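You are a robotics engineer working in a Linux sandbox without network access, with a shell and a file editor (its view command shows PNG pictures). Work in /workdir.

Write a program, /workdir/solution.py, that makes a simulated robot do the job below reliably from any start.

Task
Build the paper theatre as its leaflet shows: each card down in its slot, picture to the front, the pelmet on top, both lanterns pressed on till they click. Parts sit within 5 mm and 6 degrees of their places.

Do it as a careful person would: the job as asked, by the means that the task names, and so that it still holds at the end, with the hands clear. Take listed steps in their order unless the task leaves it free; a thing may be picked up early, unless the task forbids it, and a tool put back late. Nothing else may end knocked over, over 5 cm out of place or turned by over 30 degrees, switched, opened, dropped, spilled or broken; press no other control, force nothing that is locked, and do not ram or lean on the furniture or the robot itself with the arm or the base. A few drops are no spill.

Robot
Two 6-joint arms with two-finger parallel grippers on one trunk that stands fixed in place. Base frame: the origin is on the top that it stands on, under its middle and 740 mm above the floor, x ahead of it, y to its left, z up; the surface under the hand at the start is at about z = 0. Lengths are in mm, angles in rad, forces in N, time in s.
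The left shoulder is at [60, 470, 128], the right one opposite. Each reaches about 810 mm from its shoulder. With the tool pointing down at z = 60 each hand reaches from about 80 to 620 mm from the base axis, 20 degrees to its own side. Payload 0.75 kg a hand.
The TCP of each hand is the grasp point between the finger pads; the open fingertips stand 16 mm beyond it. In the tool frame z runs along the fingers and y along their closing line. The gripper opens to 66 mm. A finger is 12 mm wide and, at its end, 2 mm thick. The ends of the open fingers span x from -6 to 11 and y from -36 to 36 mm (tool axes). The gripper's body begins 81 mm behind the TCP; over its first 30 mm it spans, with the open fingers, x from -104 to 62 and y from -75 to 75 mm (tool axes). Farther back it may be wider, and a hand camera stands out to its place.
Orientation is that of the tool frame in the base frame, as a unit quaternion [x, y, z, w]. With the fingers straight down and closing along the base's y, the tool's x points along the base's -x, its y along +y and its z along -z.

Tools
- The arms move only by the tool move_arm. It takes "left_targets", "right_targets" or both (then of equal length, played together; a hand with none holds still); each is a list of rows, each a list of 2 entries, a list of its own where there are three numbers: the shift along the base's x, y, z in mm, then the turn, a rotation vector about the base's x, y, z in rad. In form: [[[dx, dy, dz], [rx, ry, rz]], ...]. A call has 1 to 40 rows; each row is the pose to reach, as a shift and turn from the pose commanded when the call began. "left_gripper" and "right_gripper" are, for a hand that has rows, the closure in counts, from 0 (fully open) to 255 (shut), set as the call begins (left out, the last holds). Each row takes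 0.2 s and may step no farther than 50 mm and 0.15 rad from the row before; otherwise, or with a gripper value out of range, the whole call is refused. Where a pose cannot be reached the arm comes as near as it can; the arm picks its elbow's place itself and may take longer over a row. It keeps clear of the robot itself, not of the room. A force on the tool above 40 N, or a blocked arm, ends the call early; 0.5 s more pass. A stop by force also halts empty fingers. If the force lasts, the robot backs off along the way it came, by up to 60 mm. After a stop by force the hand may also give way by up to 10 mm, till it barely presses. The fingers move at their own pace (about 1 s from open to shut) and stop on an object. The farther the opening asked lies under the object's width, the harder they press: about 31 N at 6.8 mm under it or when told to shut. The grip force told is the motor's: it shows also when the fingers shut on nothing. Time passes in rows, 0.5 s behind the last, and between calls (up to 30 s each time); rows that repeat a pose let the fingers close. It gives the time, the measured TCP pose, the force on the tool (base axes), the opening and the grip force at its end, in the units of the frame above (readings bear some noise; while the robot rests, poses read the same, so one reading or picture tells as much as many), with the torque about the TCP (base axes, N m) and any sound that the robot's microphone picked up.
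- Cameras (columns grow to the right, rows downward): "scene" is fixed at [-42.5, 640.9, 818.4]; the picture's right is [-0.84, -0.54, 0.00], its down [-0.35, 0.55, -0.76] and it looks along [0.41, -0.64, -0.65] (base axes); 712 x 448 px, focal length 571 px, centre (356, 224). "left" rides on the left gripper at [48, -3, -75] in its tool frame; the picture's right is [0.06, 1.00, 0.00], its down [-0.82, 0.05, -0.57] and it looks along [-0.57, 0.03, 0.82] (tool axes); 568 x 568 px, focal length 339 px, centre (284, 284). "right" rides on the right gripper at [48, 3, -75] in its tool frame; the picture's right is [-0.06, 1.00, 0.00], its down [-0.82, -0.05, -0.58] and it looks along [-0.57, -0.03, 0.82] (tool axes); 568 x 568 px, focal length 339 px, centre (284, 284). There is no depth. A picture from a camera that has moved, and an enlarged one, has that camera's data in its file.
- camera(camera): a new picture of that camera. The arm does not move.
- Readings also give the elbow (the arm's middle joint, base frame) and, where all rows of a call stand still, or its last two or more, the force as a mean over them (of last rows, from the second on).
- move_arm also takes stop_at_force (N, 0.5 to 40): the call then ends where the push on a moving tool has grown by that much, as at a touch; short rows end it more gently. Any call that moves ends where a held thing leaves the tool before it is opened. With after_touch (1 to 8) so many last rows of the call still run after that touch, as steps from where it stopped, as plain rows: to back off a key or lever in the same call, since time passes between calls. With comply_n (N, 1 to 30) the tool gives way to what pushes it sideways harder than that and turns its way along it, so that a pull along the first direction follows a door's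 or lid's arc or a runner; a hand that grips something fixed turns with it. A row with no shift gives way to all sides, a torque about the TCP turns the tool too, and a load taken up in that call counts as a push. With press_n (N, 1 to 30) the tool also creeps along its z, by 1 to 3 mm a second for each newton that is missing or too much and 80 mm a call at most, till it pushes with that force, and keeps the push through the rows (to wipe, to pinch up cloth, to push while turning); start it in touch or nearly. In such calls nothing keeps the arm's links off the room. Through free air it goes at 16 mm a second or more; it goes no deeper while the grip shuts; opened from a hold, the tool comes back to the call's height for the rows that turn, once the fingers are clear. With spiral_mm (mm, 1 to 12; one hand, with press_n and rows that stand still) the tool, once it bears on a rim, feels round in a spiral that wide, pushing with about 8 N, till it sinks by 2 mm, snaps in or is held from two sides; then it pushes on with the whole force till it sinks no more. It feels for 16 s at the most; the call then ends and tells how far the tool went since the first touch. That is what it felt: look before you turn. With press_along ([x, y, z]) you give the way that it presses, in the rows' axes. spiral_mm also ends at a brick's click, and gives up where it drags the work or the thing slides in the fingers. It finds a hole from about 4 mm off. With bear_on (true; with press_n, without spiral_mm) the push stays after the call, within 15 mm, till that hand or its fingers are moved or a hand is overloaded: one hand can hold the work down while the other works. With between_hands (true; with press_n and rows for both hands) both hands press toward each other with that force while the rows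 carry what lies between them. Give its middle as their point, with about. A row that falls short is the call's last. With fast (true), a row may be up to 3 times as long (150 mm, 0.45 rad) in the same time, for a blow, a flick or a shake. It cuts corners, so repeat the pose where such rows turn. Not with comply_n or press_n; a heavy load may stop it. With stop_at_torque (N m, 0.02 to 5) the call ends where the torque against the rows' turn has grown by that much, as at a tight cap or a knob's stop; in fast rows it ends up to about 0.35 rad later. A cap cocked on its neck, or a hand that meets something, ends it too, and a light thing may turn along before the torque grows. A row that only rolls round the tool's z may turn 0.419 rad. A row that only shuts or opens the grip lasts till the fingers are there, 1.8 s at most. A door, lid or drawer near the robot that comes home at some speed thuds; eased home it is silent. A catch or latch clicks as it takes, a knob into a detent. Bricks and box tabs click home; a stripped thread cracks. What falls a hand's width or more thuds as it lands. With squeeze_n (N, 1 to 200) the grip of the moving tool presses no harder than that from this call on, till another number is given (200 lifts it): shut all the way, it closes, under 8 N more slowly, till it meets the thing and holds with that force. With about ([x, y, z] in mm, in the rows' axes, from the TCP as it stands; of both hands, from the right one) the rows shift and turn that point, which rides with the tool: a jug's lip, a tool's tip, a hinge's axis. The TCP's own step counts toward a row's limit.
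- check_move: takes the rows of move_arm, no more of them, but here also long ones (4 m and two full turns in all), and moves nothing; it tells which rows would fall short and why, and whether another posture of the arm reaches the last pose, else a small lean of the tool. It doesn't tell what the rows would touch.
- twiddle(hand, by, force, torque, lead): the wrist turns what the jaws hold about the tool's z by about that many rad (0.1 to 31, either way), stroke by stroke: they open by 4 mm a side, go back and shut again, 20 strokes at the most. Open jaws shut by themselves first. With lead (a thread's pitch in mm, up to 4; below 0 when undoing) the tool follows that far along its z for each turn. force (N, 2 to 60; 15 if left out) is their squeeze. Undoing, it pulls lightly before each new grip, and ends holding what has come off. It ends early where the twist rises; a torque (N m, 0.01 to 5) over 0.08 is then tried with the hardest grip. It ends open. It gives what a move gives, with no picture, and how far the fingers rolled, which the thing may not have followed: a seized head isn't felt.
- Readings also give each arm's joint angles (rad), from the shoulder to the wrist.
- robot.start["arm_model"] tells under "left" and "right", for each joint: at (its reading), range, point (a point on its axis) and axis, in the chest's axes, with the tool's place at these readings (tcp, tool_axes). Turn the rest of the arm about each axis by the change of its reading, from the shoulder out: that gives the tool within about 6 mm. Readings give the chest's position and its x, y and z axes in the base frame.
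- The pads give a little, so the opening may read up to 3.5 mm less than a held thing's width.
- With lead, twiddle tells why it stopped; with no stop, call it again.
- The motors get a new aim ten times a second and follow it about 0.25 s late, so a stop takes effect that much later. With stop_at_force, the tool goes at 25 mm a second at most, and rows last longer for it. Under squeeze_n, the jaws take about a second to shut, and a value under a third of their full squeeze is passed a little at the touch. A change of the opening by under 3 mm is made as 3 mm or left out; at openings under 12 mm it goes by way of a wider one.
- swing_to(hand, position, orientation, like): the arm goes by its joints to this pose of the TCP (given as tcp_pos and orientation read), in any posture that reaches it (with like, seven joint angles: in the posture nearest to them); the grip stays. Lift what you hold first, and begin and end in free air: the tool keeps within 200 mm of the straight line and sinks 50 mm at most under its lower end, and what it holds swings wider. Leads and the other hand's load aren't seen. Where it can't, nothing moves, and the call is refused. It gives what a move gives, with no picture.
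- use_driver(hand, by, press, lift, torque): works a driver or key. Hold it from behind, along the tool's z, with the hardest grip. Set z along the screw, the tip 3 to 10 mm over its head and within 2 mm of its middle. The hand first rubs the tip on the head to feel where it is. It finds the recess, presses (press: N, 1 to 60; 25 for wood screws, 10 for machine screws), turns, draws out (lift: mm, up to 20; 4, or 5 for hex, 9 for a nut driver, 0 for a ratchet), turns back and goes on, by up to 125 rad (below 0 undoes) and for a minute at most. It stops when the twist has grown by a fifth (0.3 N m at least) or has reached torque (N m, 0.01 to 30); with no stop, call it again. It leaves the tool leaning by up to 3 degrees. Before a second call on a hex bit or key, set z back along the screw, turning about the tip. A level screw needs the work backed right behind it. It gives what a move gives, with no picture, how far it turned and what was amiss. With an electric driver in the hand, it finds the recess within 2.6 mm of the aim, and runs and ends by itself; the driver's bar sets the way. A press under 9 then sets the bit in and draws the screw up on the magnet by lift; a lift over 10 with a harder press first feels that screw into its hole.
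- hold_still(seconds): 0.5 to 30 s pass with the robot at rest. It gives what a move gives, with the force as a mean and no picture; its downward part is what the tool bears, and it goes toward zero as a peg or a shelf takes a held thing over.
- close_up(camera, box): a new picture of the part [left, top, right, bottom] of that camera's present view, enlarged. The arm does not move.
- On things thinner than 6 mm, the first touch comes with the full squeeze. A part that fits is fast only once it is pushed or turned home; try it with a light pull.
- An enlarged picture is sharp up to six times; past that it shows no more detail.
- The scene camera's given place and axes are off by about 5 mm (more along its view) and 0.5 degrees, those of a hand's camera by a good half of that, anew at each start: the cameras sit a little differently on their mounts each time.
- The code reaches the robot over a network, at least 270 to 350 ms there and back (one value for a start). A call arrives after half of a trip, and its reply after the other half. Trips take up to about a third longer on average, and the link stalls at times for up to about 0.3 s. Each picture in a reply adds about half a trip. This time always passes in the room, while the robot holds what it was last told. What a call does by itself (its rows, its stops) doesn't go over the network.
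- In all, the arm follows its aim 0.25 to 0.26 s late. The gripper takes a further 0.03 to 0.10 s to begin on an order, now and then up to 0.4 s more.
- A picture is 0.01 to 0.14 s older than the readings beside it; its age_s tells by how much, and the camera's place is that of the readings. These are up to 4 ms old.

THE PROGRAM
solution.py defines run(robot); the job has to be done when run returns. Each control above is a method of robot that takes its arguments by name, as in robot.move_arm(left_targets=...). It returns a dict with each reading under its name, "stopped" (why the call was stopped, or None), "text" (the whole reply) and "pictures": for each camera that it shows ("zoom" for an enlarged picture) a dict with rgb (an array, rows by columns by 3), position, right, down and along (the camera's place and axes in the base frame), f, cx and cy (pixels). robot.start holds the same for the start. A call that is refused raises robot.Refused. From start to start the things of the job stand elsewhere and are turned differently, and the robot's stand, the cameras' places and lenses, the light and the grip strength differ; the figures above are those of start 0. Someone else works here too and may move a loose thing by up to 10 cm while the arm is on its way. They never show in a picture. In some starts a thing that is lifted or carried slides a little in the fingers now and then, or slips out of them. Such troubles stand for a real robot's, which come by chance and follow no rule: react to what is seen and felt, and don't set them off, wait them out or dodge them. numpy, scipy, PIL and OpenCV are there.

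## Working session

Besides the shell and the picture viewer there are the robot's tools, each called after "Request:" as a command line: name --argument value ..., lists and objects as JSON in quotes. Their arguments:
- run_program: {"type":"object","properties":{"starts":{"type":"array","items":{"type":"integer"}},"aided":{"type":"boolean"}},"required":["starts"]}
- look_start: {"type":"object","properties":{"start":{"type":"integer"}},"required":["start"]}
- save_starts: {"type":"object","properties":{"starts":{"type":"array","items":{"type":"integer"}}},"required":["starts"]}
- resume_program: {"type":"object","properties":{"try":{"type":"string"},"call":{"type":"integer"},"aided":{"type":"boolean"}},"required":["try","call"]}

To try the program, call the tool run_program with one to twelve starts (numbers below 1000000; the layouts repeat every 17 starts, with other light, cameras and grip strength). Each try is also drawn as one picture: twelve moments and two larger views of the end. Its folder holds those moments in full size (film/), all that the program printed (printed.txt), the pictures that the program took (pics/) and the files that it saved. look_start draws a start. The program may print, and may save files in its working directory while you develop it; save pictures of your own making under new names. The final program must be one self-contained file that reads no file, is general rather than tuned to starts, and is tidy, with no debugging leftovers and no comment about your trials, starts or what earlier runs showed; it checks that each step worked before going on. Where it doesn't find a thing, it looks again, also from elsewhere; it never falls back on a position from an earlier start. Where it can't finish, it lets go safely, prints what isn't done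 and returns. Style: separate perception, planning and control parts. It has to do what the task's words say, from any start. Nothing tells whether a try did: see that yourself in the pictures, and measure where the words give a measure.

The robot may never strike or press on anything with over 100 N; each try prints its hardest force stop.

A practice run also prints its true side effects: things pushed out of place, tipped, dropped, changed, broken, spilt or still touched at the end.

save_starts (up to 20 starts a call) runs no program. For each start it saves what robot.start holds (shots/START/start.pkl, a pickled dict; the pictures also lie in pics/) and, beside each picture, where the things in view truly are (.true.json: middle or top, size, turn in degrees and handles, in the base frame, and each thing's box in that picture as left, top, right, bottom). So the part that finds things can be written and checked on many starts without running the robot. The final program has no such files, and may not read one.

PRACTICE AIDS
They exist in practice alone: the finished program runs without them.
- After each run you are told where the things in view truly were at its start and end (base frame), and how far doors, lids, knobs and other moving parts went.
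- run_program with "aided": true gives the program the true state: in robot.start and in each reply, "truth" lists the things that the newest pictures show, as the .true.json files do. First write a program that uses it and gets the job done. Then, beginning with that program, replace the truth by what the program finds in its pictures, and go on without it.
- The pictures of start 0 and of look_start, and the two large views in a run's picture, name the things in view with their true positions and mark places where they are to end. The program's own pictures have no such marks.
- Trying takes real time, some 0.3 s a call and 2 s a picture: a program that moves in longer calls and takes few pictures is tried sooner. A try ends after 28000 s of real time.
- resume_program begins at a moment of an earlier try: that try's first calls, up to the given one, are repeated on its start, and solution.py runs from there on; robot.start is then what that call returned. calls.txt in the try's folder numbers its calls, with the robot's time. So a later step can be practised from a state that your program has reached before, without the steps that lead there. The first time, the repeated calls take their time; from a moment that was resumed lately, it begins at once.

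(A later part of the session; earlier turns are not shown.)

```bash
cd /workdir && cat src/h_control.py src/i_crew.py
```

```text
# ======================================================================================================
# Control: the arms, their grippers and their cameras
# ======================================================================================================

PLAY = np.array([0.002, 0.017, 0.007, 0.002, 0.003, 0.002])   # how far friction lets each joint trail its aim
ROW_SHIFT, ROW_TURN, MOST_ROWS = 48.0, 0.14, 40
SINKING_DRAG = 8.0    # N: the most that friction alone shows of upward force while a hand sinks


class Link:
    """The robot, its latest readings and the clicks that it has heard."""

    def __init__(self, robot):
        self.robot, self.readings, self.clicks = robot, robot.start, 0

    def call(self, name, **arguments):
        try:
            reply = getattr(self.robot, name)(**arguments)
        except self.robot.Refused as refusal:
            raise Trouble(f'the robot refused a call: {refusal}') from refusal
        if 'left_tcp_pos' in reply:
            self.readings = reply
        self.clicks += any(sound in str(reply.get('heard')) for sound in ('click', 'snap'))
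        note('HEARD', reply['heard']) if reply.get('heard') else None
        return reply


def camera_pose(picture):
    axes = np.c_[picture['right'], picture['down'], picture['along']]
    return pose(picture['position'], Rotation.from_matrix(axes).as_matrix())


class Arm:
    """One arm. Its poses are true ones: it makes up for its calibration and for the friction in its joints."""

    def __init__(self, link, side):
        start = link.robot.start
        self.link, self.side = link, side
        self.chain = Chain(start['arm_model'][side], pose(start['chest position']))
        self.lens = View(start['pictures'][side], None)
        self.told_mount = inverse(self.told_tool()) @ camera_pose(start['pictures'][side])
        self.calibration = Calibration(self.chain, self.told_mount)
        self.aim = self.joints
        self.sag = np.zeros(6)

    def read(self, name):
        return np.array(self.link.readings[f'{self.side}_{name}'])

    def told_tool(self):
        return pose(self.read('tcp_pos'), Rotation.from_quat(self.read('orientation')).as_matrix())

    def joints_for(self, told_tool):
        angles = self.read('joint angles')[self.chain.moving]
        solved = self.chain.solve(told_tool, angles)
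        return angles if solved is None else solved

    @property
    def joints(self):
        return self.joints_for(self.told_tool())

    @property
    def tool(self):
        return self.calibration.tool(self.joints)

    @property
    def opening(self):
        return float(self.read('gripper_width'))

    def look(self, points=None):
        """A new view, enlarged to these points if any are given, and the joint angles that it was taken at."""
        if points is None:
            picture = self.link.call('camera', camera=self.side)['pictures'][self.side]
        else:
            pixels = self.lens.pixels(apply(inverse(self.calibration.camera(self.joints)), points))
            half = np.clip(np.ptp(pixels, axis=0).max() / 2, self.lens.size[0] / 10, self.lens.size[0] / 2)
            middle = np.clip((pixels.min(0) + pixels.max(0)) / 2, half, self.lens.size - half)
            corners = [int(value) for value in np.r_[middle - half, middle + half]]
            picture = self.link.call('close_up', camera=self.side, box=corners)['pictures']['zoom']
        joints = self.joints_for(camera_pose(picture) @ inverse(self.told_mount))
        return View(picture, self.calibration.camera(joints)), joints

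    def rows_between(self, start, end):
        """Joint aims from one to the other, no farther apart than rows may be."""
        for count in itertools.count(1):
            aims = np.linspace(start, end, count + 1)
            tools = [self.chain.forward(aim) for aim in aims]
            steps = np.array([gap(*pair) for pair in zip(tools, tools[1:])]).reshape(-1, 2, 3)
            if (np.linalg.norm(steps, axis=2) < [ROW_SHIFT, ROW_TURN]).all():
                return list(aims[1:])

    def send(self, aims, **options):
        """Commands these joint aims, in as many calls as it takes."""
        rows = [row for start, end in zip([self.aim] + aims, aims) for row in self.rows_between(start, end)]
        for first in range(0, len(rows), MOST_ROWS):
            origin, batch = self.chain.forward(self.aim), rows[first:first + MOST_ROWS]
            targets = [gap(origin, self.chain.forward(row)).reshape(2, 3).tolist() for row in batch]
            reply = self.link.call('move_arm', **{f'{self.side}_targets': targets}, **options)
            self.aim = self.joints if reply['stopped'] else batch[-1]
            if reply['stopped']:
                break
        return reply

    def closure(self, opening):
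        if opening is None:
            return {}
        return {f'{self.side}_gripper': int(np.clip(round(255 * (1 - opening / FULL_OPENING)), 0, 255))}

    def grip(self, opening, rows=2, **options):
        self.send([self.aim] * rows, **self.closure(opening), **options)

    def drive(self, path, free=True, rest=1, **options):
        """Takes the joints through these angles, leading each by its play. In free air it learns how they sag."""
        joints, aims = self.joints, []
        lead = np.clip((self.aim - joints - self.sag) / PLAY, -1, 1)
        for goal in path:
            before, lead = lead, np.where(np.abs(goal - joints) > 0.0005, np.sign(goal - joints), lead)
            if not aims and np.abs((lead - before) * PLAY).max() > 0.01:
                aims.append(joints + self.sag + lead * PLAY)
            aims.append(goal + self.sag + lead * PLAY)
            joints = goal
        reply = self.send(aims + aims[-1:] * rest, **options)
        if reply['stopped']:
            raise Trouble(f'the {self.side} arm was {reply["stopped"]}')
        if free:
            self.sag = self.sag + 0.7 * np.where(np.abs(lead) == 1, joints - self.joints, 0)

    def follow(self, tools, step=40.0, **options):
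        """Moves the tool through these poses in straight lines."""
        self.drive(straight(self.calibration, self.joints, tools, step), **options)

    def nudge(self, point, shift, rotvec=(0, 0, 0)):
        """Shifts a point that rides with the tool. The wrist follows turns only coarsely, so none is added unasked."""
        command, jacobian = self.chain.jacobian(self.aim)
        at = self.calibration.tool(self.aim) @ pose(point)
        slopes = np.array([gap(at, self.calibration.tool(self.aim + step) @ pose(point))[:3]
                           for step in 1e-3 * np.linalg.inv(jacobian).T]).T * 1e3
        change = np.r_[np.linalg.solve(slopes[:, :3], shift - slopes[:, 3:] @ rotvec), rotvec]
        aim = self.chain.solve(nudged(command, change), self.aim)
        if aim is None:
            raise Trouble(f'the {self.side} arm cannot reach that far')
        rows = list(np.linspace(self.aim, aim, int(np.linalg.norm(shift) / 2.5) + 2)[1:])
        return self.send(rows + [aim])

    def miss(self, tool, point):
        """The shift and turn that would bring the tool, at a point that rides with it, to this pose."""
        return gap(self.tool @ pose(point), tool @ pose(point))

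    def sidle(self, shift, across):
        """Makes good a shift along one direction by way of the waist, which moves most finely."""
        tangent = unit(np.cross(Z, self.tool[:3, 3] - self.chain.points[0]))
        step = np.clip(shift / (tangent @ across), -4, 4)
        self.nudge(FINGERTIP, tangent * (step + 0.3 * np.sign(step)))

    def trim(self, tool, point, across, leeway=(0.02, 0.02, 0.02)):
        """Comes down close to a pose, turned as that within the leeway, and sets it right along one direction."""
        self.follow([shifted(tool, Z * 3)], step=12)
        for _ in range(10):
            miss = self.miss(tool, point)
            note('    trim', miss * [1, 1, 1, 57, 57, 57])
            turns = np.abs(miss[3:]) / leeway
            if turns.max() > 1 or miss[2] < -3.5:
                self.nudge(point, miss[:3] * [0.8, 0.8, 0.6 * (miss[2] < -1.5)], miss[3:] * (turns > 0.6))
            elif abs(miss[:3] @ across) > 0.6:
                self.sidle(miss[:3] @ across, across)
            else:
                break

    def bears(self):
        return self.read('contact_force')[2] > SINKING_DRAG

    def lower(self, point, target, slack=1.0, steer=0.0):
        """Lowers a point that rides with the tool to a target, or till it bears on something. Gives what is left."""
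        now, lag = apply(self.tool, point), 0.0
        stride = max(3.0, 0.01 * np.linalg.norm(now[:2] - self.chain.points[0, :2]))
        for _ in range(int((now[2] - target[2]) / stride) + 8):
            if now[2] < target[2] + 0.8 or lag > 1.5 * slack * stride:
                break
            step = min(stride, now[2] - target[2] + 1)
            stopped = self.nudge(point, np.r_[steer * (target - now)[:2], -step])['stopped']
            before, now = now, apply(self.tool, point)
            lag = np.inf if stopped else max(0.0, lag + step + now[2] - before[2]) * self.bears()
            note('    lower', now - target, lag, self.read('contact_force'))
        return now[2] - target[2]

    def press(self, point, target, force):
        """Presses a point that rides with the tool down toward a target, till this force or a click."""
        clicks = self.link.clicks
        for _ in range(22):
            miss = target - apply(self.tool, point)
            if self.link.clicks > clicks or self.read('contact_force')[2] > SINKING_DRAG + force or miss[2] > 0:
                break
            if self.nudge(point, np.r_[miss[:2] - np.clip(miss[:2], -0.4, 0.4), -1.3])['stopped']:
                break
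            note('    press', apply(self.tool, point) - target, self.opening, self.read('contact_force'))
# ======================================================================================================
# The job: both arms together, and getting to know the table
# ======================================================================================================

SURVEY_VIEWS = 7
LOOKOUTS = [('right', 290, -110), ('left', 290, 110), ('right', 330, -330), ('left', 330, 330)]


def note(*words):
    pass


class Crew:
    """Both arms, and what they know of the table."""

    def __init__(self, robot):
        self.link = Link(robot)
        self.arms = {side: Arm(self.link, side) for side in ARM_SIGN}
        self.world = World()

    def calibrations(self):
        return {side: arm.calibration for side, arm in self.arms.items()}

    def other(self, arm):
        return self.arms['left' if arm.side == 'right' else 'right']

    def arm_beside(self, where):
        return self.arms['left' if where[1, 3] > self.world.stage.pose[1, 3] else 'right']

    def hiders(self, viewer, *without):
        """What may stand in this arm's line of sight."""
        other = self.other(viewer)
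        parts = [thing.solid for thing in self.world.things if thing.board is not None and thing not in without]
        return parts + [TRUNK] + finger_solids(viewer.tool, viewer.opening) + hand_solids(other.tool, other.opening)

    def rise(self, arm):
        high = raised(arm.tool, self.world.ceiling())
        if high[2, 3] - arm.tool[2, 3] > 15:
            arm.follow([shifted(arm.tool, Z * 15), high], step=25, free=False)

    def park(self, arm):
        parked = pose([280, ARM_SIGN[arm.side] * 480, 290], np.c_[-X, Y, -Z])
        self.travel(arm, posture(arm.calibration, parked), make_way=False, rest=0)

    def travel(self, arm, goal, opening=FULL_OPENING, make_way=True, rest=4):
        """Takes an empty hand over everything to this posture; the other arm makes way if it must."""
        if goal is None:
            raise Trouble(f'the {arm.side} arm cannot reach that far')
        path, other = route(self.world, arm.calibration, arm.joints, goal), self.other(arm)
        passed = np.vstack([arm_points(arm.calibration, joints) for joints in path[::2] + [goal]])
        if make_way and not apart(passed, arm_points(other.calibration, other.joints)):
            self.park(other)
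        arm.sag = np.zeros(6)
        arm.drive(path, rest=rest, **arm.closure(opening))
        if np.abs(arm.miss(arm.calibration.tool(goal), FINGERTIP) / spread(45, 12)).max() > 1:
            raise Trouble(f'the {arm.side} arm did not get where it was sent')

    def views(self, edges, solids=(), count=2):
        """Brings the hands' cameras, one after the other, to see these edges. Yields each arm and its view."""
        nearer = self.arm_beside(pose(edges.points.mean(0)))
        for arm in (nearer, self.other(nearer))[:count]:
            goal = next(vantages(self.world, arm.calibration, edges, list(solids), elevations=(38, 50, 62)), None)
            if goal is not None:
                self.travel(arm, goal)
                yield arm, arm.look()[0]

    def stage_in(self, view, hiders):
        """The stage's pose as this view has it, or None. It is searched for widely if it is not where it was."""
        for reach in (5, 110):
            found = find_stage(view, self.world.stage.pose, self.world.free_slots(), hiders, reach)
            if found is not None:
                return found
        return None


class Survey:
    """Finds the stage, learns the arms' errors from it, and finds the racks."""

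    def __init__(self, crew):
        self.crew, self.world = crew, crew.world

    def discover_stage(self):
        for side, x, y in LOOKOUTS:
            arm, near = self.crew.arms[side], placement(x, y, 0, STAGE_TOP)
            tool = looking(arm.calibration, near[:3, 3], 35 * ARM_SIGN[side], 68, 430, 8)
            self.crew.travel(arm, posture(arm.calibration, tool))
            found = discover_stage(arm.look()[0], near)
            if found is not None:
                return level(found)
        raise Trouble('the stage is nowhere in sight')

    def calibrate(self, arm, stage):
        """Learns the arm's errors from views of the stage. Gives the stage's pose as this arm has it."""
        calibration, sightings, mounted = arm.calibration, [], False
        for goal in survey_postures(self.world, calibration, ARM_SIGN[arm.side], stage):
            self.crew.travel(arm, goal)
            view, joints = arm.look()
            mounted = mounted or calibration.learn_mount(view, arm.opening)
            view.camera = calibration.camera(joints)
            seen = sight_stage(view, stage, finger_solids(arm.tool, arm.opening)) if mounted else None
            if seen is None:
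                note('not seen', mounted)
                continue
            sightings.append((joints, *seen))
            stage, misfits = calibration.learn_arm(sightings, stage)
            if len(sightings) == SURVEY_VIEWS:
                note('calibrate', arm.side, stage[:3, 3], misfits)
                return stage
        raise Trouble(f'the {arm.side} camera does not see the stage well enough')

    def find_racks(self):
        racks = {}
        for side, aside in (('left', 240), ('right', -240), ('left', 400), ('right', -400)):
            arm, near = self.crew.arms[side], self.world.stage.pose @ pose([20, aside, RACK_TOP - STAGE_TOP])
            goal = next(vantages(self.world, arm.calibration, RACK.rim.moved(near), []), None)
            if goal is None:
                continue
            self.crew.travel(arm, goal)
            view = arm.look()[0]
            found, share, number = max([(*find_board(view, rack_edges(number), near, 160, 21), number)
                                        for number in {0, 1} - set(racks)], key=lambda entry: entry[1])
            note('rack', number, found[:3, 3], share)
            if share > 0.5:
                racks[number] = Thing(RACK, level(found, RACK_TOP))
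            if len(racks) == 2:
                return racks
        raise Trouble('the racks are not in sight')

    def carry_out(self):
        world, right, left = self.world, self.crew.arms['right'], self.crew.arms['left']
        self.crew.park(left)
        stage = self.calibrate(right, self.discover_stage())
        stage_for_left = self.calibrate(left, stage)
        left.calibration.base = stage @ inverse(stage_for_left) @ left.calibration.base
        world.stage = Thing(STAGE, stage)
        world.things.append(world.stage)
        racks = self.find_racks()
        world.cards = [Thing(card, pose([*slot, 0]), racks[rack]) for card, rack, slot, _ in CARD_STEPS]
        world.pelmet = Thing(PELMET, pose(PELMET_SLOT), racks[1])
        world.things += [racks[0], racks[1], *world.cards, world.pelmet]
        world.surveyed = True
```

```bash
cd /workdir && cat src/j_job.py
```

```text
# ======================================================================================================
# The job: taking each part to its place
# ======================================================================================================


class Handling:
    """One arm takes a part up, carries it and sets it down."""

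    def __init__(self, crew, part, transfer):
        self.crew, self.world, self.part, self.kind, self.transfer = crew, crew.world, part, part.kind, transfer
        self.arm = crew.arms[transfer.side]
        note('plan', self.kind.name, self.arm.side, 'tilt', np.degrees(np.arccos(-self.transfer.tool(transfer.start)[2, 2])), transfer.height)

    @property
    def held(self):
        return self.arm.tool @ self.transfer.hold

    def holds(self):
        return -2.2 < self.arm.opening - self.kind.thickness < 2.5

    def over_part(self, where, gap_over):
        """The tool's pose straight above its grip on the part at this pose, with the fingertips this far over it."""
        taking = self.transfer.tool(where)
        top = self.kind.solid.moved(where).corners[:, 2].max()
        return shifted(taking, Z * (top - apply(taking, FINGERTIP)[2] + gap_over))

    def approach(self, where, opening):
        tool = raised(self.over_part(where, 0), self.world.ceiling())
        self.crew.travel(self.arm, posture(self.arm.calibration, tool), opening, make_way=opening is not None, rest=1)

    def sight_lantern(self):
        """Makes sure from close by that the lantern is still there, and learns its place better."""
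        self.arm.follow([self.over_part(self.transfer.start, 30)], rest=2)
        middle = apply(self.part.pose, Z * 7)
        found, share = fit_resting(LanternView(self.arm.look()[0]), *middle[:2], self.world.floor_at(middle))
        note('  sighted', apply(found, Z * 7) - middle, share)
        if share < 0.4 or found[:3, 2] @ self.part.pose[:3, 2] < 0.9:
            raise Trouble('a lantern is not where it was')
        self.transfer.start = found @ inverse(self.part.pose) @ self.transfer.start
        self.part.local = found

    def grasp(self, where):
        arm, transfer = self.arm, self.transfer
        arm.follow([self.over_part(where, 14)])
        if arm.lower(FINGERTIP, apply(transfer.tool(where), FINGERTIP), slack=1.3, steer=0.5) > 5:
            raise Trouble(f'something is in the way of taking the {self.kind.name}')
        arm.grip(0, 3)
        note('gripped', arm.opening, arm.miss(transfer.tool(where), FINGERTIP) * [1, 1, 1, 57, 57, 57])
        if not self.holds():
            raise Trouble(f'the {self.kind.name} is not where it was')
        slide = gap(np.eye(4), inverse(self.held) @ where)
        transfer.hold = transfer.hold @ twist(slide * [0, 1, 1, 1, 0, 0])

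    def take(self):
        self.approach(self.transfer.start, self.kind.opening)
        if self.kind is LANTERN:
            self.sight_lantern()
        self.grasp(self.transfer.start)
        self.world.things.remove(self.part)
        self.withdraw()

    def withdraw(self):
        self.arm.follow([shifted(self.arm.tool, Z * 18)], step=6, free=False, rest=0)

    def carry(self, where):
        self.approach(where, None)

    def let_go(self):
        self.arm.grip(self.kind.opening, 3)
        if self.part not in self.world.things:
            self.world.things.append(self.part)
        self.crew.rise(self.arm)

    def set_down(self, where):
        tool = self.transfer.tool(where)
        self.carry(where)
        self.arm.follow([shifted(tool, Z * (self.kind.depth + 12))], step=20)
        self.arm.lower(FINGERTIP, apply(tool, FINGERTIP) - Z, slack=0.8, steer=0.4)
        self.let_go()

    def abandon(self):
        """Puts the part back if it is still being carried, and takes the hand away."""
        if self.part not in self.world.things and self.holds():
            self.withdraw()
            self.set_down(self.transfer.start)
        else:
            self.let_go()


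class Righting(Handling):
    """Sets a lying lantern on its base, or lays it where that can be done."""

    def __init__(self, crew, part):
        transfer, self.goal = plan_righting(crew.world, crew.calibrations(), part)
        super().__init__(crew, part, transfer)
        note('righting', self.goal[:3, 3], self.goal[:3, 2])

    def carry_out(self):
        self.take()
        self.part.local = self.goal
        self.set_down(self.goal)


class Errand(Handling):
    """One arm takes a part to its place on the stage, while the other arm's camera watches."""
    attempts = 8

    def __init__(self, crew, part, place):
        self.place = place
        self.stage = crew.world.stage.pose    # as the carrying arm has it
        self.tie = np.eye(4)                  # from the watching arm's world to the carrying arm's
        super().__init__(crew, part, plan_transfer(crew.world, crew.calibrations(), part, self.goal))
        self.viewer = crew.other(self.arm)
        self.post = self.vantage()

    @property
    def goal(self):
        return self.stage @ self.place

    @property
    def mouth(self):
        """The frame in which the part's foot is at the origin just as it begins to go in."""
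        return self.goal @ pose(self.kind.foot + Z * self.kind.depth)

    @property
    def foot(self):
        return apply(self.transfer.hold, self.kind.foot)

    def progress(self):
        return apply(inverse(self.mouth) @ self.arm.tool, self.foot)

    def tool_over_goal(self, gap_under, aside=0.0):
        """The tool's pose with the part this far short of entering."""
        return self.transfer.tool(self.goal @ pose([aside, 0, self.kind.depth + gap_under]))

    def vantage(self, edges=None, **angles):
        """A posture in which the other arm sees these edges, or else the part over its place, and is not in the way."""
        hover = self.tool_over_goal(HOVER)
        hiders = self.world.solids(self.part, self.world.stage) + hand_solids(hover, self.kind.thickness)
        edges = edges or self.kind.edges.moved(hover @ self.transfer.hold)
        avoid = np.r_[self.transfer.placing, apply(hover @ self.transfer.hold, self.kind.solid.corners)]
        for joints in vantages(self.world, self.viewer.calibration, edges, hiders, avoid, **angles):
            return joints
        raise Trouble(f'the place of the {self.kind.name} cannot be watched')

    def take_post(self, joints, rest=0):
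        if np.abs(self.viewer.joints - joints).max() > 0.1:
            self.crew.travel(self.viewer, joints, make_way=False, rest=rest)

    def watch(self, where, green=False):
        """The other camera's view, enlarged round the part at this pose."""
        corners = self.kind.solid.corners
        view = self.viewer.look(apply(where, corners + 22 * unit(corners - corners.mean(0))), green)[0]
        view.camera = self.tie @ view.camera
        return view

    def hiders(self, viewer):
        return self.crew.hiders(viewer) + [self.kind.solid.moved(self.held)]

    def watched_stage(self):
        """The stage as the watching arm has it."""
        found, before = self.crew.stage_in(self.viewer.look()[0], self.hiders(self.viewer)), self.world.stage.pose
        if found is None:
            raise Trouble('the stage is not seen')
        self.world.stage.local = level(found)
        if np.linalg.norm(gap(before, found)[:2]) > 20:
            raise Trouble('the stage has been moved')
        return found

    def see_stage(self):
        self.take_post(self.post, rest=4)
        self.watched = self.watched_stage()
        self.stage = level(self.watched)
        self.tie = self.stage @ inverse(self.watched)

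    def confirm_stage(self):
        self.own_view = self.arm.look()[0]
        self.stage = confirm_stage(self.own_view, self.stage, self.world.free_slots(), self.hiders(self.arm))
        self.tie = self.stage @ inverse(self.watched)

    def adopt(self, hold, share):
        note('  held', gap(np.eye(4), inverse(self.transfer.hold) @ hold) * [1, 1, 1, 57, 57, 57], share)
        if share < 0.4:
            raise Trouble(f'the {self.kind.name} is not seen in the hand')
        self.transfer.hold = hold

    def fetch(self):
        crew, viewer, transfer = self.crew, self.viewer, self.transfer
        if apart(arm_points(viewer.calibration, self.post), transfer.taking):
            crew.travel(viewer, self.post, rest=0)
        elif not apart(arm_points(viewer.calibration, viewer.joints), np.r_[transfer.taking, transfer.placing]):
            crew.park(viewer)
        self.take()

    def carry_out(self):
        self.fetch()
        for attempt in range(self.attempts):
            self.carry(self.goal)
            if not self.holds():
                raise Trouble(f'the {self.kind.name} has slipped from the fingers')
            self.measure()
            if self.enter(attempt):
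                self.part.board, self.part.local = self.world.stage, self.place
                self.world.things.append(self.part)
                return self.finish()
            self.withdraw()
        raise Trouble(f'the {self.kind.name} does not go in')


class CardErrand(Errand):
    def carry(self, where):
        """Takes the card over everything to just before a place, where its edge shows against the board."""
        way = [self.transfer.aloft(self.held), self.transfer.aloft(where @ pose(-X * 12))]
        self.arm.follow(way, step=30, rest=2)

    def see_hold(self):
        view = self.watch(self.held, self.kind.green)
        self.adopt(*find_held(view, self.kind, self.arm.tool, self.transfer.hold, self.crew.hiders(self.viewer)))

    def measure(self):
        """Finds the stage with both cameras, and the card in the hand."""
        arm, transfer = self.arm, self.transfer
        transfer.hold, _ = find_plane(arm.look()[0], self.kind, arm.tool, transfer.hold, finger_solids(arm.tool, arm.opening))
        self.see_stage()
        arm.follow([transfer.aloft(self.goal), self.tool_over_goal(HOVER + 16)], step=15, rest=3)
        self.confirm_stage()
        self.see_hold()

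    def proud(self, where):
        """How far the higher end of the card's tab is from home."""
        off = gap(self.goal, where)
        note('  home', off * [1, 1, 1, 57, 57, 57])
        return off[2] + np.linalg.norm(off[3:5]) * self.kind.tab / 2

    def enter(self, attempt):
        """Lowers the card to its slot and, where it sticks, strokes it along the slot. Tells whether it went in."""
        arm, mouth, foot = self.arm, self.mouth, self.foot
        aside = (0, 0, 1, -1, 0, 2, -2, 0)[attempt]
        arm.trim(self.tool_over_goal(3, aside), foot, mouth[:3, 0])
        arm.lower(foot, apply(mouth, -Z * 5), slack=0.7)
        for stroke in ARM_SIGN[arm.side] * np.array([3, 3, -4, -4, 4, 4]):
            if self.progress()[2] > -3.5:
                arm.nudge(foot, mouth[:3, :3] @ [1.5 * (aside - self.progress()[0]), stroke, -0.7])
                note('    stroke', self.progress())
        if self.progress()[2] > -3.5:
            return False
        self.push_home()
        self.see_hold()
        return self.proud(self.held) < TAB_DEPTH / 2

    def push_home(self):
        self.arm.lower(self.foot, apply(self.mouth, -Z * (TAB_DEPTH - 0.5)), slack=0.8, steer=0.5)

    def stands_right(self):
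        """Whether the card is seen to be home; the pose that it is seen at."""
        hiders = self.crew.hiders(self.viewer, self.part)
        found, share = find_standing(self.watch(self.goal, self.kind.green), self.kind, self.goal, hiders)
        note('placed', self.kind.name, gap(self.goal, found) * [1, 1, 1, 57, 57, 57], share)
        return share is None or (share > 0.4 and self.proud(found) < 4.5), found

    def finish(self):
        """Lets go, and presses the card down again if it is not seen to be home."""
        for _ in range(3):
            self.let_go()
            right, found = self.stands_right()
            if right:
                return
            self.approach(found, self.kind.opening)
            self.grasp(found)
            self.push_home()
        raise Trouble(f'the {self.kind.name} does not stay in its place')


class PelmetErrand(CardErrand):
    """The curtains may lean a little in their slots, so the pelmet is brought to where their tops are."""
    attempts = 10

    def __init__(self, crew, part, place):
        super().__init__(crew, part, place)
        self.curtains = crew.world.cards[-2:]
        edges = self.curtains[0].kind.edges.moved(self.curtains[0].pose) + self.curtains[1].kind.edges.moved(self.curtains[1].pose)
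        self.side_post = self.vantage(edges, azimuths=ARM_SIGN[self.viewer.side] * np.array([76, 80]), elevations=(25, 33, 42))

    def curtain_tops(self):
        """Looks along the curtains. Gives how far the top of each stands behind its slot."""
        self.take_post(self.side_post, rest=4)
        stage, tops = self.watched_stage(), []
        corners = np.vstack([curtain.solid.corners for curtain in self.curtains])
        view = self.viewer.look(corners + 15 * unit(corners - corners.mean(0)))[0]
        for curtain in self.curtains:
            near, top = stage @ curtain.local, curtain.kind.grips[0] + Z * 20
            hiders = self.crew.hiders(self.viewer, curtain) + [self.kind.solid.moved(self.held)] * self.holds()
            found, share = find_standing(view, curtain.kind, near, hiders, reach=2)
            if not share or share < 0.5:
                raise Trouble('a curtain is not seen in its slot')
            tops.append(apply(inverse(near) @ found, top)[0])
        note('  tops', np.array(tops))
        return np.array(tops)

    def measure(self):
        left, right = self.curtain_tops()
        self.place = pose(PELMET_PLACE + X * (left + right) / 2, turn(Z * (right - left) / CURTAIN_SPAN))
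        super().measure()

    def enter(self, attempt):
        """Lowers the pelmet over both curtains, and sets them upright with it. Tells whether it went on."""
        arm, foot = self.arm, self.foot
        aside = (0, 0, 0, 0.8, -0.8)[attempt % 5]
        arm.trim(self.tool_over_goal(3, aside), foot, self.mouth[:3, 0], leeway=(0.012, 0.02, 0.007))
        note('AT', self.progress(), arm.miss(self.tool_over_goal(3), foot)[3:] * 57)
        arm.lower(foot, apply(self.mouth, [aside, 0, -7]), slack=0.5, steer=0.3)
        self.see_hold()
        entered = self.proud(self.held) < TAB_DEPTH - 3.5
        self.place = pose(PELMET_PLACE)
        if not entered:
            return False
        arm.trim(self.tool_over_goal(-10), self.foot, self.mouth[:3, 0], leeway=(0.012, 0.02, 0.012))
        self.push_home()
        self.see_hold()
        return self.proud(self.held) < 4.5 and self.set_upright()

    def set_upright(self):
        """Tells whether both curtains come upright with the pelmet, as they do if they are in its groove."""
        for _ in range(3):
            tops = self.curtain_tops()
            if np.abs(tops).max() > 3.5:
                return False
            if abs(tops.mean()) < 0.6:
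                break
            self.arm.sidle(-tops.mean(), self.mouth[:3, 0])
        return True

    def stands_right(self):
        lean = self.curtain_tops().mean()
        self.take_post(self.post, rest=4)
        self.tie = self.stage @ inverse(self.watched_stage())
        near = self.goal @ pose(X * lean)
        found, share = find_standing(self.watch(near, True), self.kind, near, self.crew.hiders(self.viewer, self.part))
        note('placed', self.kind.name, gap(self.goal, found) * [1, 1, 1, 57, 57, 57], share)
        return bool(share) and share > 0.5 and self.proud(found) < 4.5 and abs(lean) < 3.5, found


class LanternErrand(Errand):
    attempts = 14

    def __init__(self, crew, part, place):
        super().__init__(crew, part, place)
        self.clicks = crew.link.clicks

    def clicked(self):
        return self.crew.link.clicks > self.clicks

    def carry(self, where):
        if np.linalg.norm(gap(self.held, where)[:2]) > 15:
            super().carry(where)
        self.arm.follow([shifted(self.transfer.tool(where), Z * 53)], step=20, rest=2)

    def see_hold(self, view):
        self.adopt(*find_held_lantern([self.own_view, view], self.arm.tool, self.transfer.hold))

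    def measure(self):
        """Finds the stage with both cameras, the peg, and the lantern in the hand."""
        self.see_stage()
        self.arm.follow([self.tool_over_goal(18)], step=15, rest=3)
        self.confirm_stage()
        view = self.watch(self.goal @ pose(Z * 14))
        correction = pose(-find_peg(view, self.goal))
        self.tie, view.camera = correction @ self.tie, correction @ view.camera
        self.see_hold(view)

    def on_peg(self):
        self.own_view = self.arm.look()[0]
        self.see_hold(self.watch(self.held))
        note('  home', self.progress())
        return np.hypot(*self.progress()[:2]) < PEG_RADIUS and self.progress()[2] < -3 and upright(self.held)

    def enter(self, attempt):
        """Lowers the lantern to its peg, bearing on it so lightly that it does not turn in the fingers."""
        arm, foot = self.arm, self.foot
        aside = np.r_[np.zeros((3, 3)), ring(0.8, 0)[::8]][attempt % 7]
        aim = apply(self.mouth, aside + 0.3 * ARM_SIGN[arm.side] * Y)
        arm.lower(foot, aim + Z * 2.5, steer=0.5)
        for _ in range(3):
            miss = aim - apply(arm.tool, foot)
            if np.hypot(*miss[:2]) > 0.6 and miss[2] < -0.7:
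                arm.nudge(foot, miss * [0.7, 0.7, 0.15])
        before = self.progress()
        arm.nudge(foot, (aim - apply(arm.tool, foot)) * [0.4, 0.4, 1] - Z * 2.5)
        note('PECK', before, self.progress(), arm.read('contact_force'))
        for _ in range(2):
            if self.progress()[2] > -1.5 and arm.bears():
                arm.nudge(foot, (aim - apply(arm.tool, foot)) * [1.5, 1.5, 0] + ARM_SIGN[arm.side] * Y)
                note('  SLIDE', self.progress(), arm.read('contact_force'))
        if self.progress()[2] > -1.5 and arm.bears():
            return False
        arm.lower(foot, aim - Z * 6, slack=0.5)
        return self.progress()[2] < -3 and self.on_peg()

    def press_home(self):
        """Presses on the shoulders of the lantern's cap till it clicks."""
        arm = self.arm
        straddling = self.goal @ pinching(Z * 19, ARM_SIGN[arm.side], 0)
        arm.follow([shifted(straddling, Z * 32)], step=12, free=False)
        arm.follow([shifted(straddling, Z * 18)], step=12)
        arm.grip(7.5)
        arm.lower(FINGERTIP, apply(straddling, FINGERTIP), slack=0.5, steer=0.5)
        if not self.clicked():
            arm.press(FINGERTIP, apply(self.goal, Z * 13), 27)

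    def finish(self):
        for _ in range(4):
            self.arm.grip(LANTERN.opening, 3)
            if self.clicked():
                return self.let_go()
            self.press_home()
        raise Trouble('a lantern does not click')
```

```bash
cd /workdir && cat src/k_build.py dev/devtail.py dev/build.py dev/ed.py
```

```text
# ======================================================================================================
# The job: the leaflet's steps
# ======================================================================================================

FAULTS = (Trouble, ArithmeticError, LookupError, ValueError, cv2.error)


class Builder:
    def __init__(self, robot):
        self.crew = Crew(robot)
        self.world = self.crew.world
        self.lanterns = []    # those that were last seen loose

    def find_stage_again(self):
        stage = self.world.stage
        for arm, view in self.crew.views(Edges.of([ring(130, 0)], 15).moved(stage.pose)):
            found = self.crew.stage_in(view, self.crew.hiders(arm))
            if found is not None:
                stage.local = level(found)
                return
        raise Trouble('the stage is nowhere in sight')

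    def find_card_again(self, card):
        for arm, view in self.crew.views(card.kind.edges.moved(card.pose), self.world.solids(card)):
            share = find_standing(view, card.kind, card.pose, self.crew.hiders(arm, card), reach=10)[1]
            note('again', card.kind.name, share)
            if share and share > 0.5:
                return
        raise Trouble(f'the {card.kind.name} is no longer in its slot')

    def spot_lantern(self):
        """Looks for a loose lantern: where one was last, then before the pelmet's rack and the stage."""
        world, crew = self.world, self.crew
        world.things = [thing for thing in world.things if thing.kind is not LANTERN or thing.board is world.stage]
        taken = [thing.pose[:3, 3] for thing in world.things if thing.kind is LANTERN]
        places = [lantern.pose[:3, 3] for lantern in self.lanterns if lantern.board is None][:1]
        places += [apply(world.pelmet.board.pose, [x, y, 0]) for x, y in ((-80, 0), (-140, 90), (-120, -90))]
        places += [apply(world.stage.pose, [x, y, 0]) for x, y in ((-130, -50), (0, -50), (-130, 80))]
        for place in places:
            arm = crew.arm_beside(pose(place))
            goal = next(vantages(world, arm.calibration, Edges.of([ring(70, 0) + place], 15), [], elevations=(50, 62)), None)
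            if goal is None:
                continue
            crew.travel(arm, goal)
            found = [Thing(LANTERN, where) for where in find_lanterns(arm.look()[0], world.floor_at, place, 200)
                     if all(np.linalg.norm(where[:3, 3] - peg) > 12 for peg in taken)]
            if found:
                world.things += found
                self.lanterns = sorted(found, key=lambda one: (not upright(one.pose), np.linalg.norm(one.pose[:3, 3] - place)))
                return self.lanterns[0]
        raise Trouble('a lantern is nowhere in sight')

    def attempt(self, handling):
        """Carries a handling out. Gives what went wrong, if anything did, once the hand is free again."""
        try:
            return handling.carry_out()
        except FAULTS as fault:
            note('FAULT', fault, _traceback.format_exc()[-400:] if not isinstance(fault, Trouble) else '')
            handling.abandon()
            return fault

    def fit_lantern(self, peg):
        for _ in range(9):
            lantern = self.spot_lantern()
            if not upright(lantern.pose):
                fault = self.attempt(Righting(self.crew, lantern)) or Trouble('a lantern does not stand up')
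                continue
            fault = self.attempt(LanternErrand(self.crew, lantern, pose([*peg, 0])))
            if fault is None:
                return
            if lantern.board is not None:
                break
            self.find_stage_again()
        raise fault

    def fit_card(self, errand, card, place):
        for _ in range(3):
            fault = self.attempt(errand(self.crew, card, pose(place)))
            if fault is None:
                return
            self.find_stage_again()
            self.find_card_again(card)
        raise fault

    def steps(self):
        """The leaflet's steps: what each is called, and what does it."""
        cards = [(card.name, lambda i=i, slot=slot: self.fit_card(CardErrand, self.world.cards[i], [*slot, 0]))
                 for i, (card, _, _, slot) in enumerate(CARD_STEPS)]
        return ([('lantern', functools.partial(self.fit_lantern, peg)) for peg in PEGS] + cards
                + [('pelmet', lambda: self.fit_card(PelmetErrand, self.world.pelmet, PELMET_PLACE))])

    def build(self):
        left = self.steps()
        try:
            Survey(self.crew).carry_out()
            while left:
                left[0][1]()
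                left.pop(0)
        except FAULTS as fault:
            note('GIVE UP', _traceback.format_exc()[-600:])
            print(f'Stopped: {fault}. Not done: {", ".join(name for name, _ in left)}.')
        else:
            print('The theatre is built.')


def run(robot):
    Builder(robot).build()


# ---------------------------------------------------------------- development wrapper
import pickle as _pickle, traceback as _traceback
np.set_printoptions(precision=2, suppress=True, linewidth=200)
_LOG, _NOTES = [], []
_RESUME = globals().get('_RESUME')
_HOOK = '_after' in globals()


def note(*words):
    _NOTES.append(f'[{len(_LOG)}] ' + ' '.join(f'{w:.2f}' if isinstance(w, (float, np.floating)) else str(w) for w in words))


def _strip(reply):
    reply = dict(reply)
    if reply.get('pictures'):
        reply['pictures'] = {k: {**p, 'rgb': cv2.imencode('.png', p['rgb'])[1]} for k, p in reply['pictures'].items()}
    return reply


def _dress(reply):
    reply = dict(reply)
    if reply.get('pictures'):
        reply['pictures'] = {k: {**p, 'rgb': cv2.imdecode(p['rgb'], 1)} for k, p in reply['pictures'].items()}
    return reply


class _EndOfLog(BaseException):
    pass


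class _Recorder:
    def __init__(self, robot, resume=None):
        self._robot, self._old = robot, []
        self.Refused = robot.Refused if robot else _EndOfLog
        if resume:
            start, log = _pickle.load(open(resume[0] + '/log.pkl', 'rb'))
            self.start, self._old = _dress(start), log[:resume[1]]
        else:
            self.start = robot.start

    def __getattr__(self, name):
        def call(**arguments):
            if len(_LOG) < len(self._old):
                entry = self._old[len(_LOG)]
                assert entry[0] == name, (len(_LOG), entry[0], name)
                for key in ('left_targets', 'right_targets'):
                    assert (key in arguments) == (key in entry[1]), (len(_LOG), key)
                    if key in arguments and np.abs(np.array(arguments[key][-1]) - entry[1][key][-1]).max() > 0.3:
                        note('REPLAY DIFFERS', np.ravel(np.array(arguments[key][-1]) - entry[1][key][-1]))
                _LOG.append(entry)
                return _dress(entry[2])
            if self._robot is None or globals().pop('_HOOK', None):
                raise _EndOfLog()
            reply = getattr(self._robot, name)(**arguments)
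            _LOG.append((name, arguments, _strip(reply)))
            return reply
        return call


_run = run


def run(robot):
    recorder = _Recorder(robot, _RESUME)
    try:
        try:
            _run(recorder)
        except _EndOfLog as end:
            frames = {frame.f_code.co_name: frame.f_locals for frame, _ in _traceback.walk_tb(end.__traceback__)}
            _after((frames.get('build') or frames['_build'])['self'], frames)
    except BaseException:
        print(_traceback.format_exc()[-700:])
    finally:
        _pickle.dump((_strip(recorder.start), _LOG), open('log.pkl', 'wb'))
        open('notes.txt', 'w').write('\n'.join(_NOTES) + '\n')
"""python3 dev/build.py [final] [extra.py] [runs/X:call]: concatenates src/*.py into solution.py
(final: without note() lines and wrapper; runs/X:call replays that log's first calls, for resume_program)"""
import glob, re, sys
parts=[open(f).read().strip('\n') for f in sorted(glob.glob('/workdir/src/*.py'))]
text='\n\n\n'.join(parts)+'\n'
if 'final' in sys.argv:
    text=text.replace('def note(*words):\n    pass\n\n\n','')
    text=''.join(l for l in text.splitlines(True) if not re.match(r'\s*note\(',l))
else:
    for f in sys.argv[1:]:
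        if ':' in f: text+='\n_RESUME = (%r, %s)\n'%('/workdir/'+f.split(':')[0],f.split(':')[1])
        else: text+='\n\n'+open(f).read()
    text+=open('/workdir/dev/devtail.py').read()
compile(text,'solution.py','exec')
open('/workdir/solution.py','w').write(text)
print(len(text.splitlines()),'lines')
def sub(f,a,b,n=1):
    f='/workdir/src/'+f; s=open(f).read(); assert s.count(a)>=1,(f,a); open(f,'w').write(s.replace(a,b) if n==0 else s.replace(a,b,n))
def block(f,start,end,new):
    f='/workdir/src/'+f; s=open(f).read(); a=s.index(start); b=s.index(end,a) if end else len(s); open(f,'w').write(s[:a]+new+s[b:])
```

```bash
cd /workdir && cat dev/lib.py dev/caplib.py dev/tab.py dev/pv.py; cat /tmp/c.py; ls dev runs view
```

```text
import glob, pickle, sys, json, os
sys.path.insert(0,'/workdir/dev')
for _f in sorted(glob.glob('/workdir/src/*.py')): exec(compile(open(_f).read(),_f,'exec'))
from tile import tile
np.set_printoptions(precision=2,suppress=True,linewidth=170)
def told(p): return pose(p['position'],Rotation.from_matrix(np.c_[p['right'],p['down'],p['along']]).as_matrix())
def reading(last,h): return pose(last[h+'_tcp_pos'],Rotation.from_quat(last[h+'_orientation']).as_matrix())
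def draw(view,px,k=1,col=(0,255,0),im=None,gain=1.3):
    if im is None: im=cv2.resize(np.clip(view.rgb*gain,0,255).astype(np.uint8)[:,:,::-1],None,fx=k,fy=k,interpolation=cv2.INTER_CUBIC).copy()
    for u,v in px:
        if abs(u)<5000 and abs(v)<5000: cv2.circle(im,(int((u*k-.5)*16),int((v*k-.5)*16)),14,col,-1,cv2.LINE_AA,4)
    return im
def show(im,name='view/a.png'): cv2.imwrite(name,im[:,:,::-1])
_note=note
exec(open('/workdir/dev/devtail.py').read())
def replay(run_dir,upto=10**6):
    """Runs the current sources against a log, as far as it goes. Gives the Builder."""
    _LOG.clear(); _NOTES.clear()
    b=Builder(_Recorder(None,(run_dir,upto)))
    try: b.build()
    except _EndOfLog: pass
    return b
def logged(run_dir):
    st,L=pickle.load(open(run_dir+'/log.pkl','rb')); return st,L
def picture(L,i): return list(_dress(L[i-1][2])['pictures'].values())[0]
def attempt(run_dir,upto=10**6):
    """Like replay, but also survives a Trouble."""
    _LOG.clear(); _NOTES.clear()
    b=Builder(_Recorder(None,(run_dir,upto)))
    try: b.build()
    except _EndOfLog: pass
    except Exception:
        import traceback; print(traceback.format_exc()[-500:]); b.tb=sys.exc_info()[2]
    return b
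def frame_of(b,name):
    tb=b.tb
    while tb:
        if tb.tb_frame.f_code.co_name==name: return tb.tb_frame.f_locals
        tb=tb.tb_next
exec(open('/workdir/dev/lib.py').read())
KINDS={k.name:k for k in [s[0] for s in CARD_STEPS]+[PELMET,LANTERN,STAGE,RACK]}
CAPS={s:pickle.load(open(f'dev/cap_{s}.pkl','rb')) for s in (0,3,4,5,6)}
_L={}
def LOG(s):
    if s not in _L: _L[s]=logged(f'runs/027_start{s}')[1]
    return _L[s]
def caps(s,name,when='after',kind=None): return [c for n,w,c in CAPS[s] if n==name and w==when and (kind is None or kind in c['name'])]
def upright_im(view,im): return im[::-1,::-1].copy() if view.camera[2,1]>0 else im
def grid(ims,cols,size=None):
    if size: ims=[cv2.resize(i,(size,size),interpolation=cv2.INTER_AREA) for i in ims]
    ims=ims+[ims[0]*0]*(-len(ims)%cols); cv2.imwrite('view/a.png',np.vstack([np.hstack(ims[i:i+cols]) for i in range(0,len(ims),cols)]))
def hiders(c,own):
    h=[KINDS[n].solid.moved(p) for n,p,on in c['things'] if n!='stage']+[KINDS[c['name']].solid.moved(c['tool']@c['hold']),TRUNK]
    return h+(finger_solids(c['tool'],c['opening']) if own else finger_solids(c['vtool'],c['vopening'])+hand_solids(c['tool'],c['opening']))
"""python3 dev/tab.py run: one line per errand"""
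import sys,glob,re
def nums(l): return [float(x) for x in re.findall(r'-?\d+\.\d*',l.split(']',1)[1])]
for d in sorted(glob.glob(f'/workdir/runs/{sys.argv[1]}*')):
    print(d.split('/')[-1]); cur=None
    for l in open(d+'/notes.txt').read().splitlines()+['[0] plan end']:
        w=l.split()
        if len(w)<2 or not l.startswith('['): continue
        if w[1]=='plan':
            if cur and 'lantern' not in cur and 'pelmet' not in cur: print(cur[:170])
            cur=f"  {w[0]:6s}{' '.join(w[2:4])[:11]:12s}"; seen=set()
        elif cur is None: continue
        elif w[1]=='stage' and 'stage' not in seen: n=nums(l); cur+=f' st {n[6]:.2f}/{w[-1]:>3s}'
        elif w[1]=='own' and 'own' not in seen: n=nums(l); cur+=f' own {n[0]:4.1f} {n[1]:4.1f} {n[6]:.2f}/{w[-1]:>3s}'
        elif w[1]=='held': n=nums(l); cur+=f' |{n[1]:4.1f} {n[2]:4.1f} {n[6]:.2f}' if 'held' not in seen or n[6]<.7 else ''
        elif w[1]=='stroke': cur+=' s'
        elif w[1]=='home': n=nums(l); cur+=f' H {n[0]:.1f} {n[1]:.1f} {n[2]:.1f}' if 'placed' not in seen else ''
        elif w[1]=='FAULT': cur+=' FAULT'
        seen.add(w[1])
"""python3 dev/pv.py run cols scale call...: tiles logged pictures (turned upright) into view/a.png"""
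import sys,pickle,cv2,numpy as np
st,L=pickle.load(open(sys.argv[1]+'/log.pkl','rb')); cols=int(sys.argv[2]); k=float(sys.argv[3]); ims=[]
for i in map(int,sys.argv[4:]):
    p=list(L[i-1][2]['pictures'].values())[0]; im=cv2.imdecode(p['rgb'],1)[:,:,::-1]
    if p['down'][2]>0: im=im[::-1,::-1]
    im=cv2.resize(np.clip(im*1.25,0,255).astype(np.uint8),(int(568*k),)*2,interpolation=cv2.INTER_AREA); cv2.putText(im,str(i),(4,16),0,.55,(0,255,0),1); ims.append(im)
ims+=[ims[0]*0]*(-len(ims)%cols)
cv2.imwrite('view/a.png',np.vstack([np.hstack(ims[i:i+cols]) for i in range(0,len(ims),cols)]))
exec(open('/workdir/dev/caplib.py').read())
for s in map(int,sys.argv[1:]):
    C=CAPS[s]; print(s); done=set()
    for i,(n,w,c) in enumerate(C):
        if (n,w)!=('see_stage','after') or c['name']=='lantern' or (c['index'],c['name']) in done: continue
        done.add((c['index'],c['name'])); nxt=lambda name,when: next((x for a,b,x in C[i:] if (a,b)==(name,when)),None)
        o,h,ph,en=nxt('confirm_stage','after'),nxt('see_hold','before'),nxt('push_home','before'),nxt('enter','after')
        if o is None: continue
        _NOTES.clear(); kind=KINDS[c['name']]
        v=View(picture(LOG(s),c['call']),c['vcam']); W=find_stage(v,C[i-1][2]['world_stage'],hiders(c,False),6)
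        ov=View(picture(LOG(s),o['call']),o['cam']); O=find_stage(ov,level(W if W is not None else c['stage']),hiders(o,True),5)
        line=f"  {c['name'][:11]:12s}"+' '.join(' '.join(x.split()[-2:]) .ljust(9) for x in _NOTES)
        if W is None or O is None: print(line); continue
        p=picture(LOG(s),h['call']+1); hv=View(p,O@inverse(W)@h['vcam'])
        hid=[x for x in hiders(h,False)]; hid.pop(len([1 for t in h['things'] if t[0]!='stage']))
        hold,sh=find_held(hv,kind,h['tool'],h['hold'],hid)
        line+=f" own-view {gap(level(W),O)[[0,1,2,5]]*[1,1,1,57]} vs old {gap(o['stage'],O)[:2]} held {gap(np.eye(4),inverse(h['hold'])@hold)[:3]} {sh:.2f}"
        if ph and ph['call']<en['call']: line+=f" in x {apply(inverse(O@c['place'])@ph['tool']@hold,kind.foot)[:2]}"
        print(line.replace('  ',' '))
dev:
an2.py
an3.py
an4.py
build.py
c1.pkl
c1.py
c2.py
c3.py
cal.pkl
cal12.py
cap.py
cap_0.pkl
cap_3.pkl
cap_4.pkl
cap_5.pkl
cap_6.pkl
caplib.py
devtail.py
e1.py
e2.py
e3.py
e4.py
ed.py
f1.py
f2.py
fake.py
fake2.py
fake3.py
fing.pkl
fing2.pkl
fit0.py
k1.py
lg.py
lib.py
m1.py
m2.py
m3.py
m4.py
m5.py
p1.py
p2.py
p3.py
p4.py
pv.py
q1.py
q2.py
q3.py
q4.py
q5.py
q6.py
q7.py
r1.py
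r2.py
sheet.py
sm.py
src_024
src_027
src_v1
t1.py
t2.py
t3.py
t4.py
t5.py
t6.py
tab.py
tile.py
undefined.py
util.py
x1.py
x2.py
x3.py
x4.py
x5.py
xarm.py
xbase.py
xhead.py
xx.py

runs:
002_start1
003_start12
004_start12
005_start10
005_start12
006_start12
007_start12
008_start12
009_start12
010_start12
011_start12
012_start12
013_start12
014_start12
015_start12
016_start1
016_start16
016_start4
017_start1
018_start1
019_start1
019_start16
019_start4
019_start7
020_start1
021_start1
022_start1
023_start1
023_start14
023_start15
023_start4
024_start14
024_start15
024_start2
024_start4
024_start5
024_start6
025_start4
026_start4
027_start0
027_start2
027_start3
027_start4
027_start5
027_start6

view:
a.png
b.png
cards.png
sheet0.png
sheet1.png
sheet2.png
```

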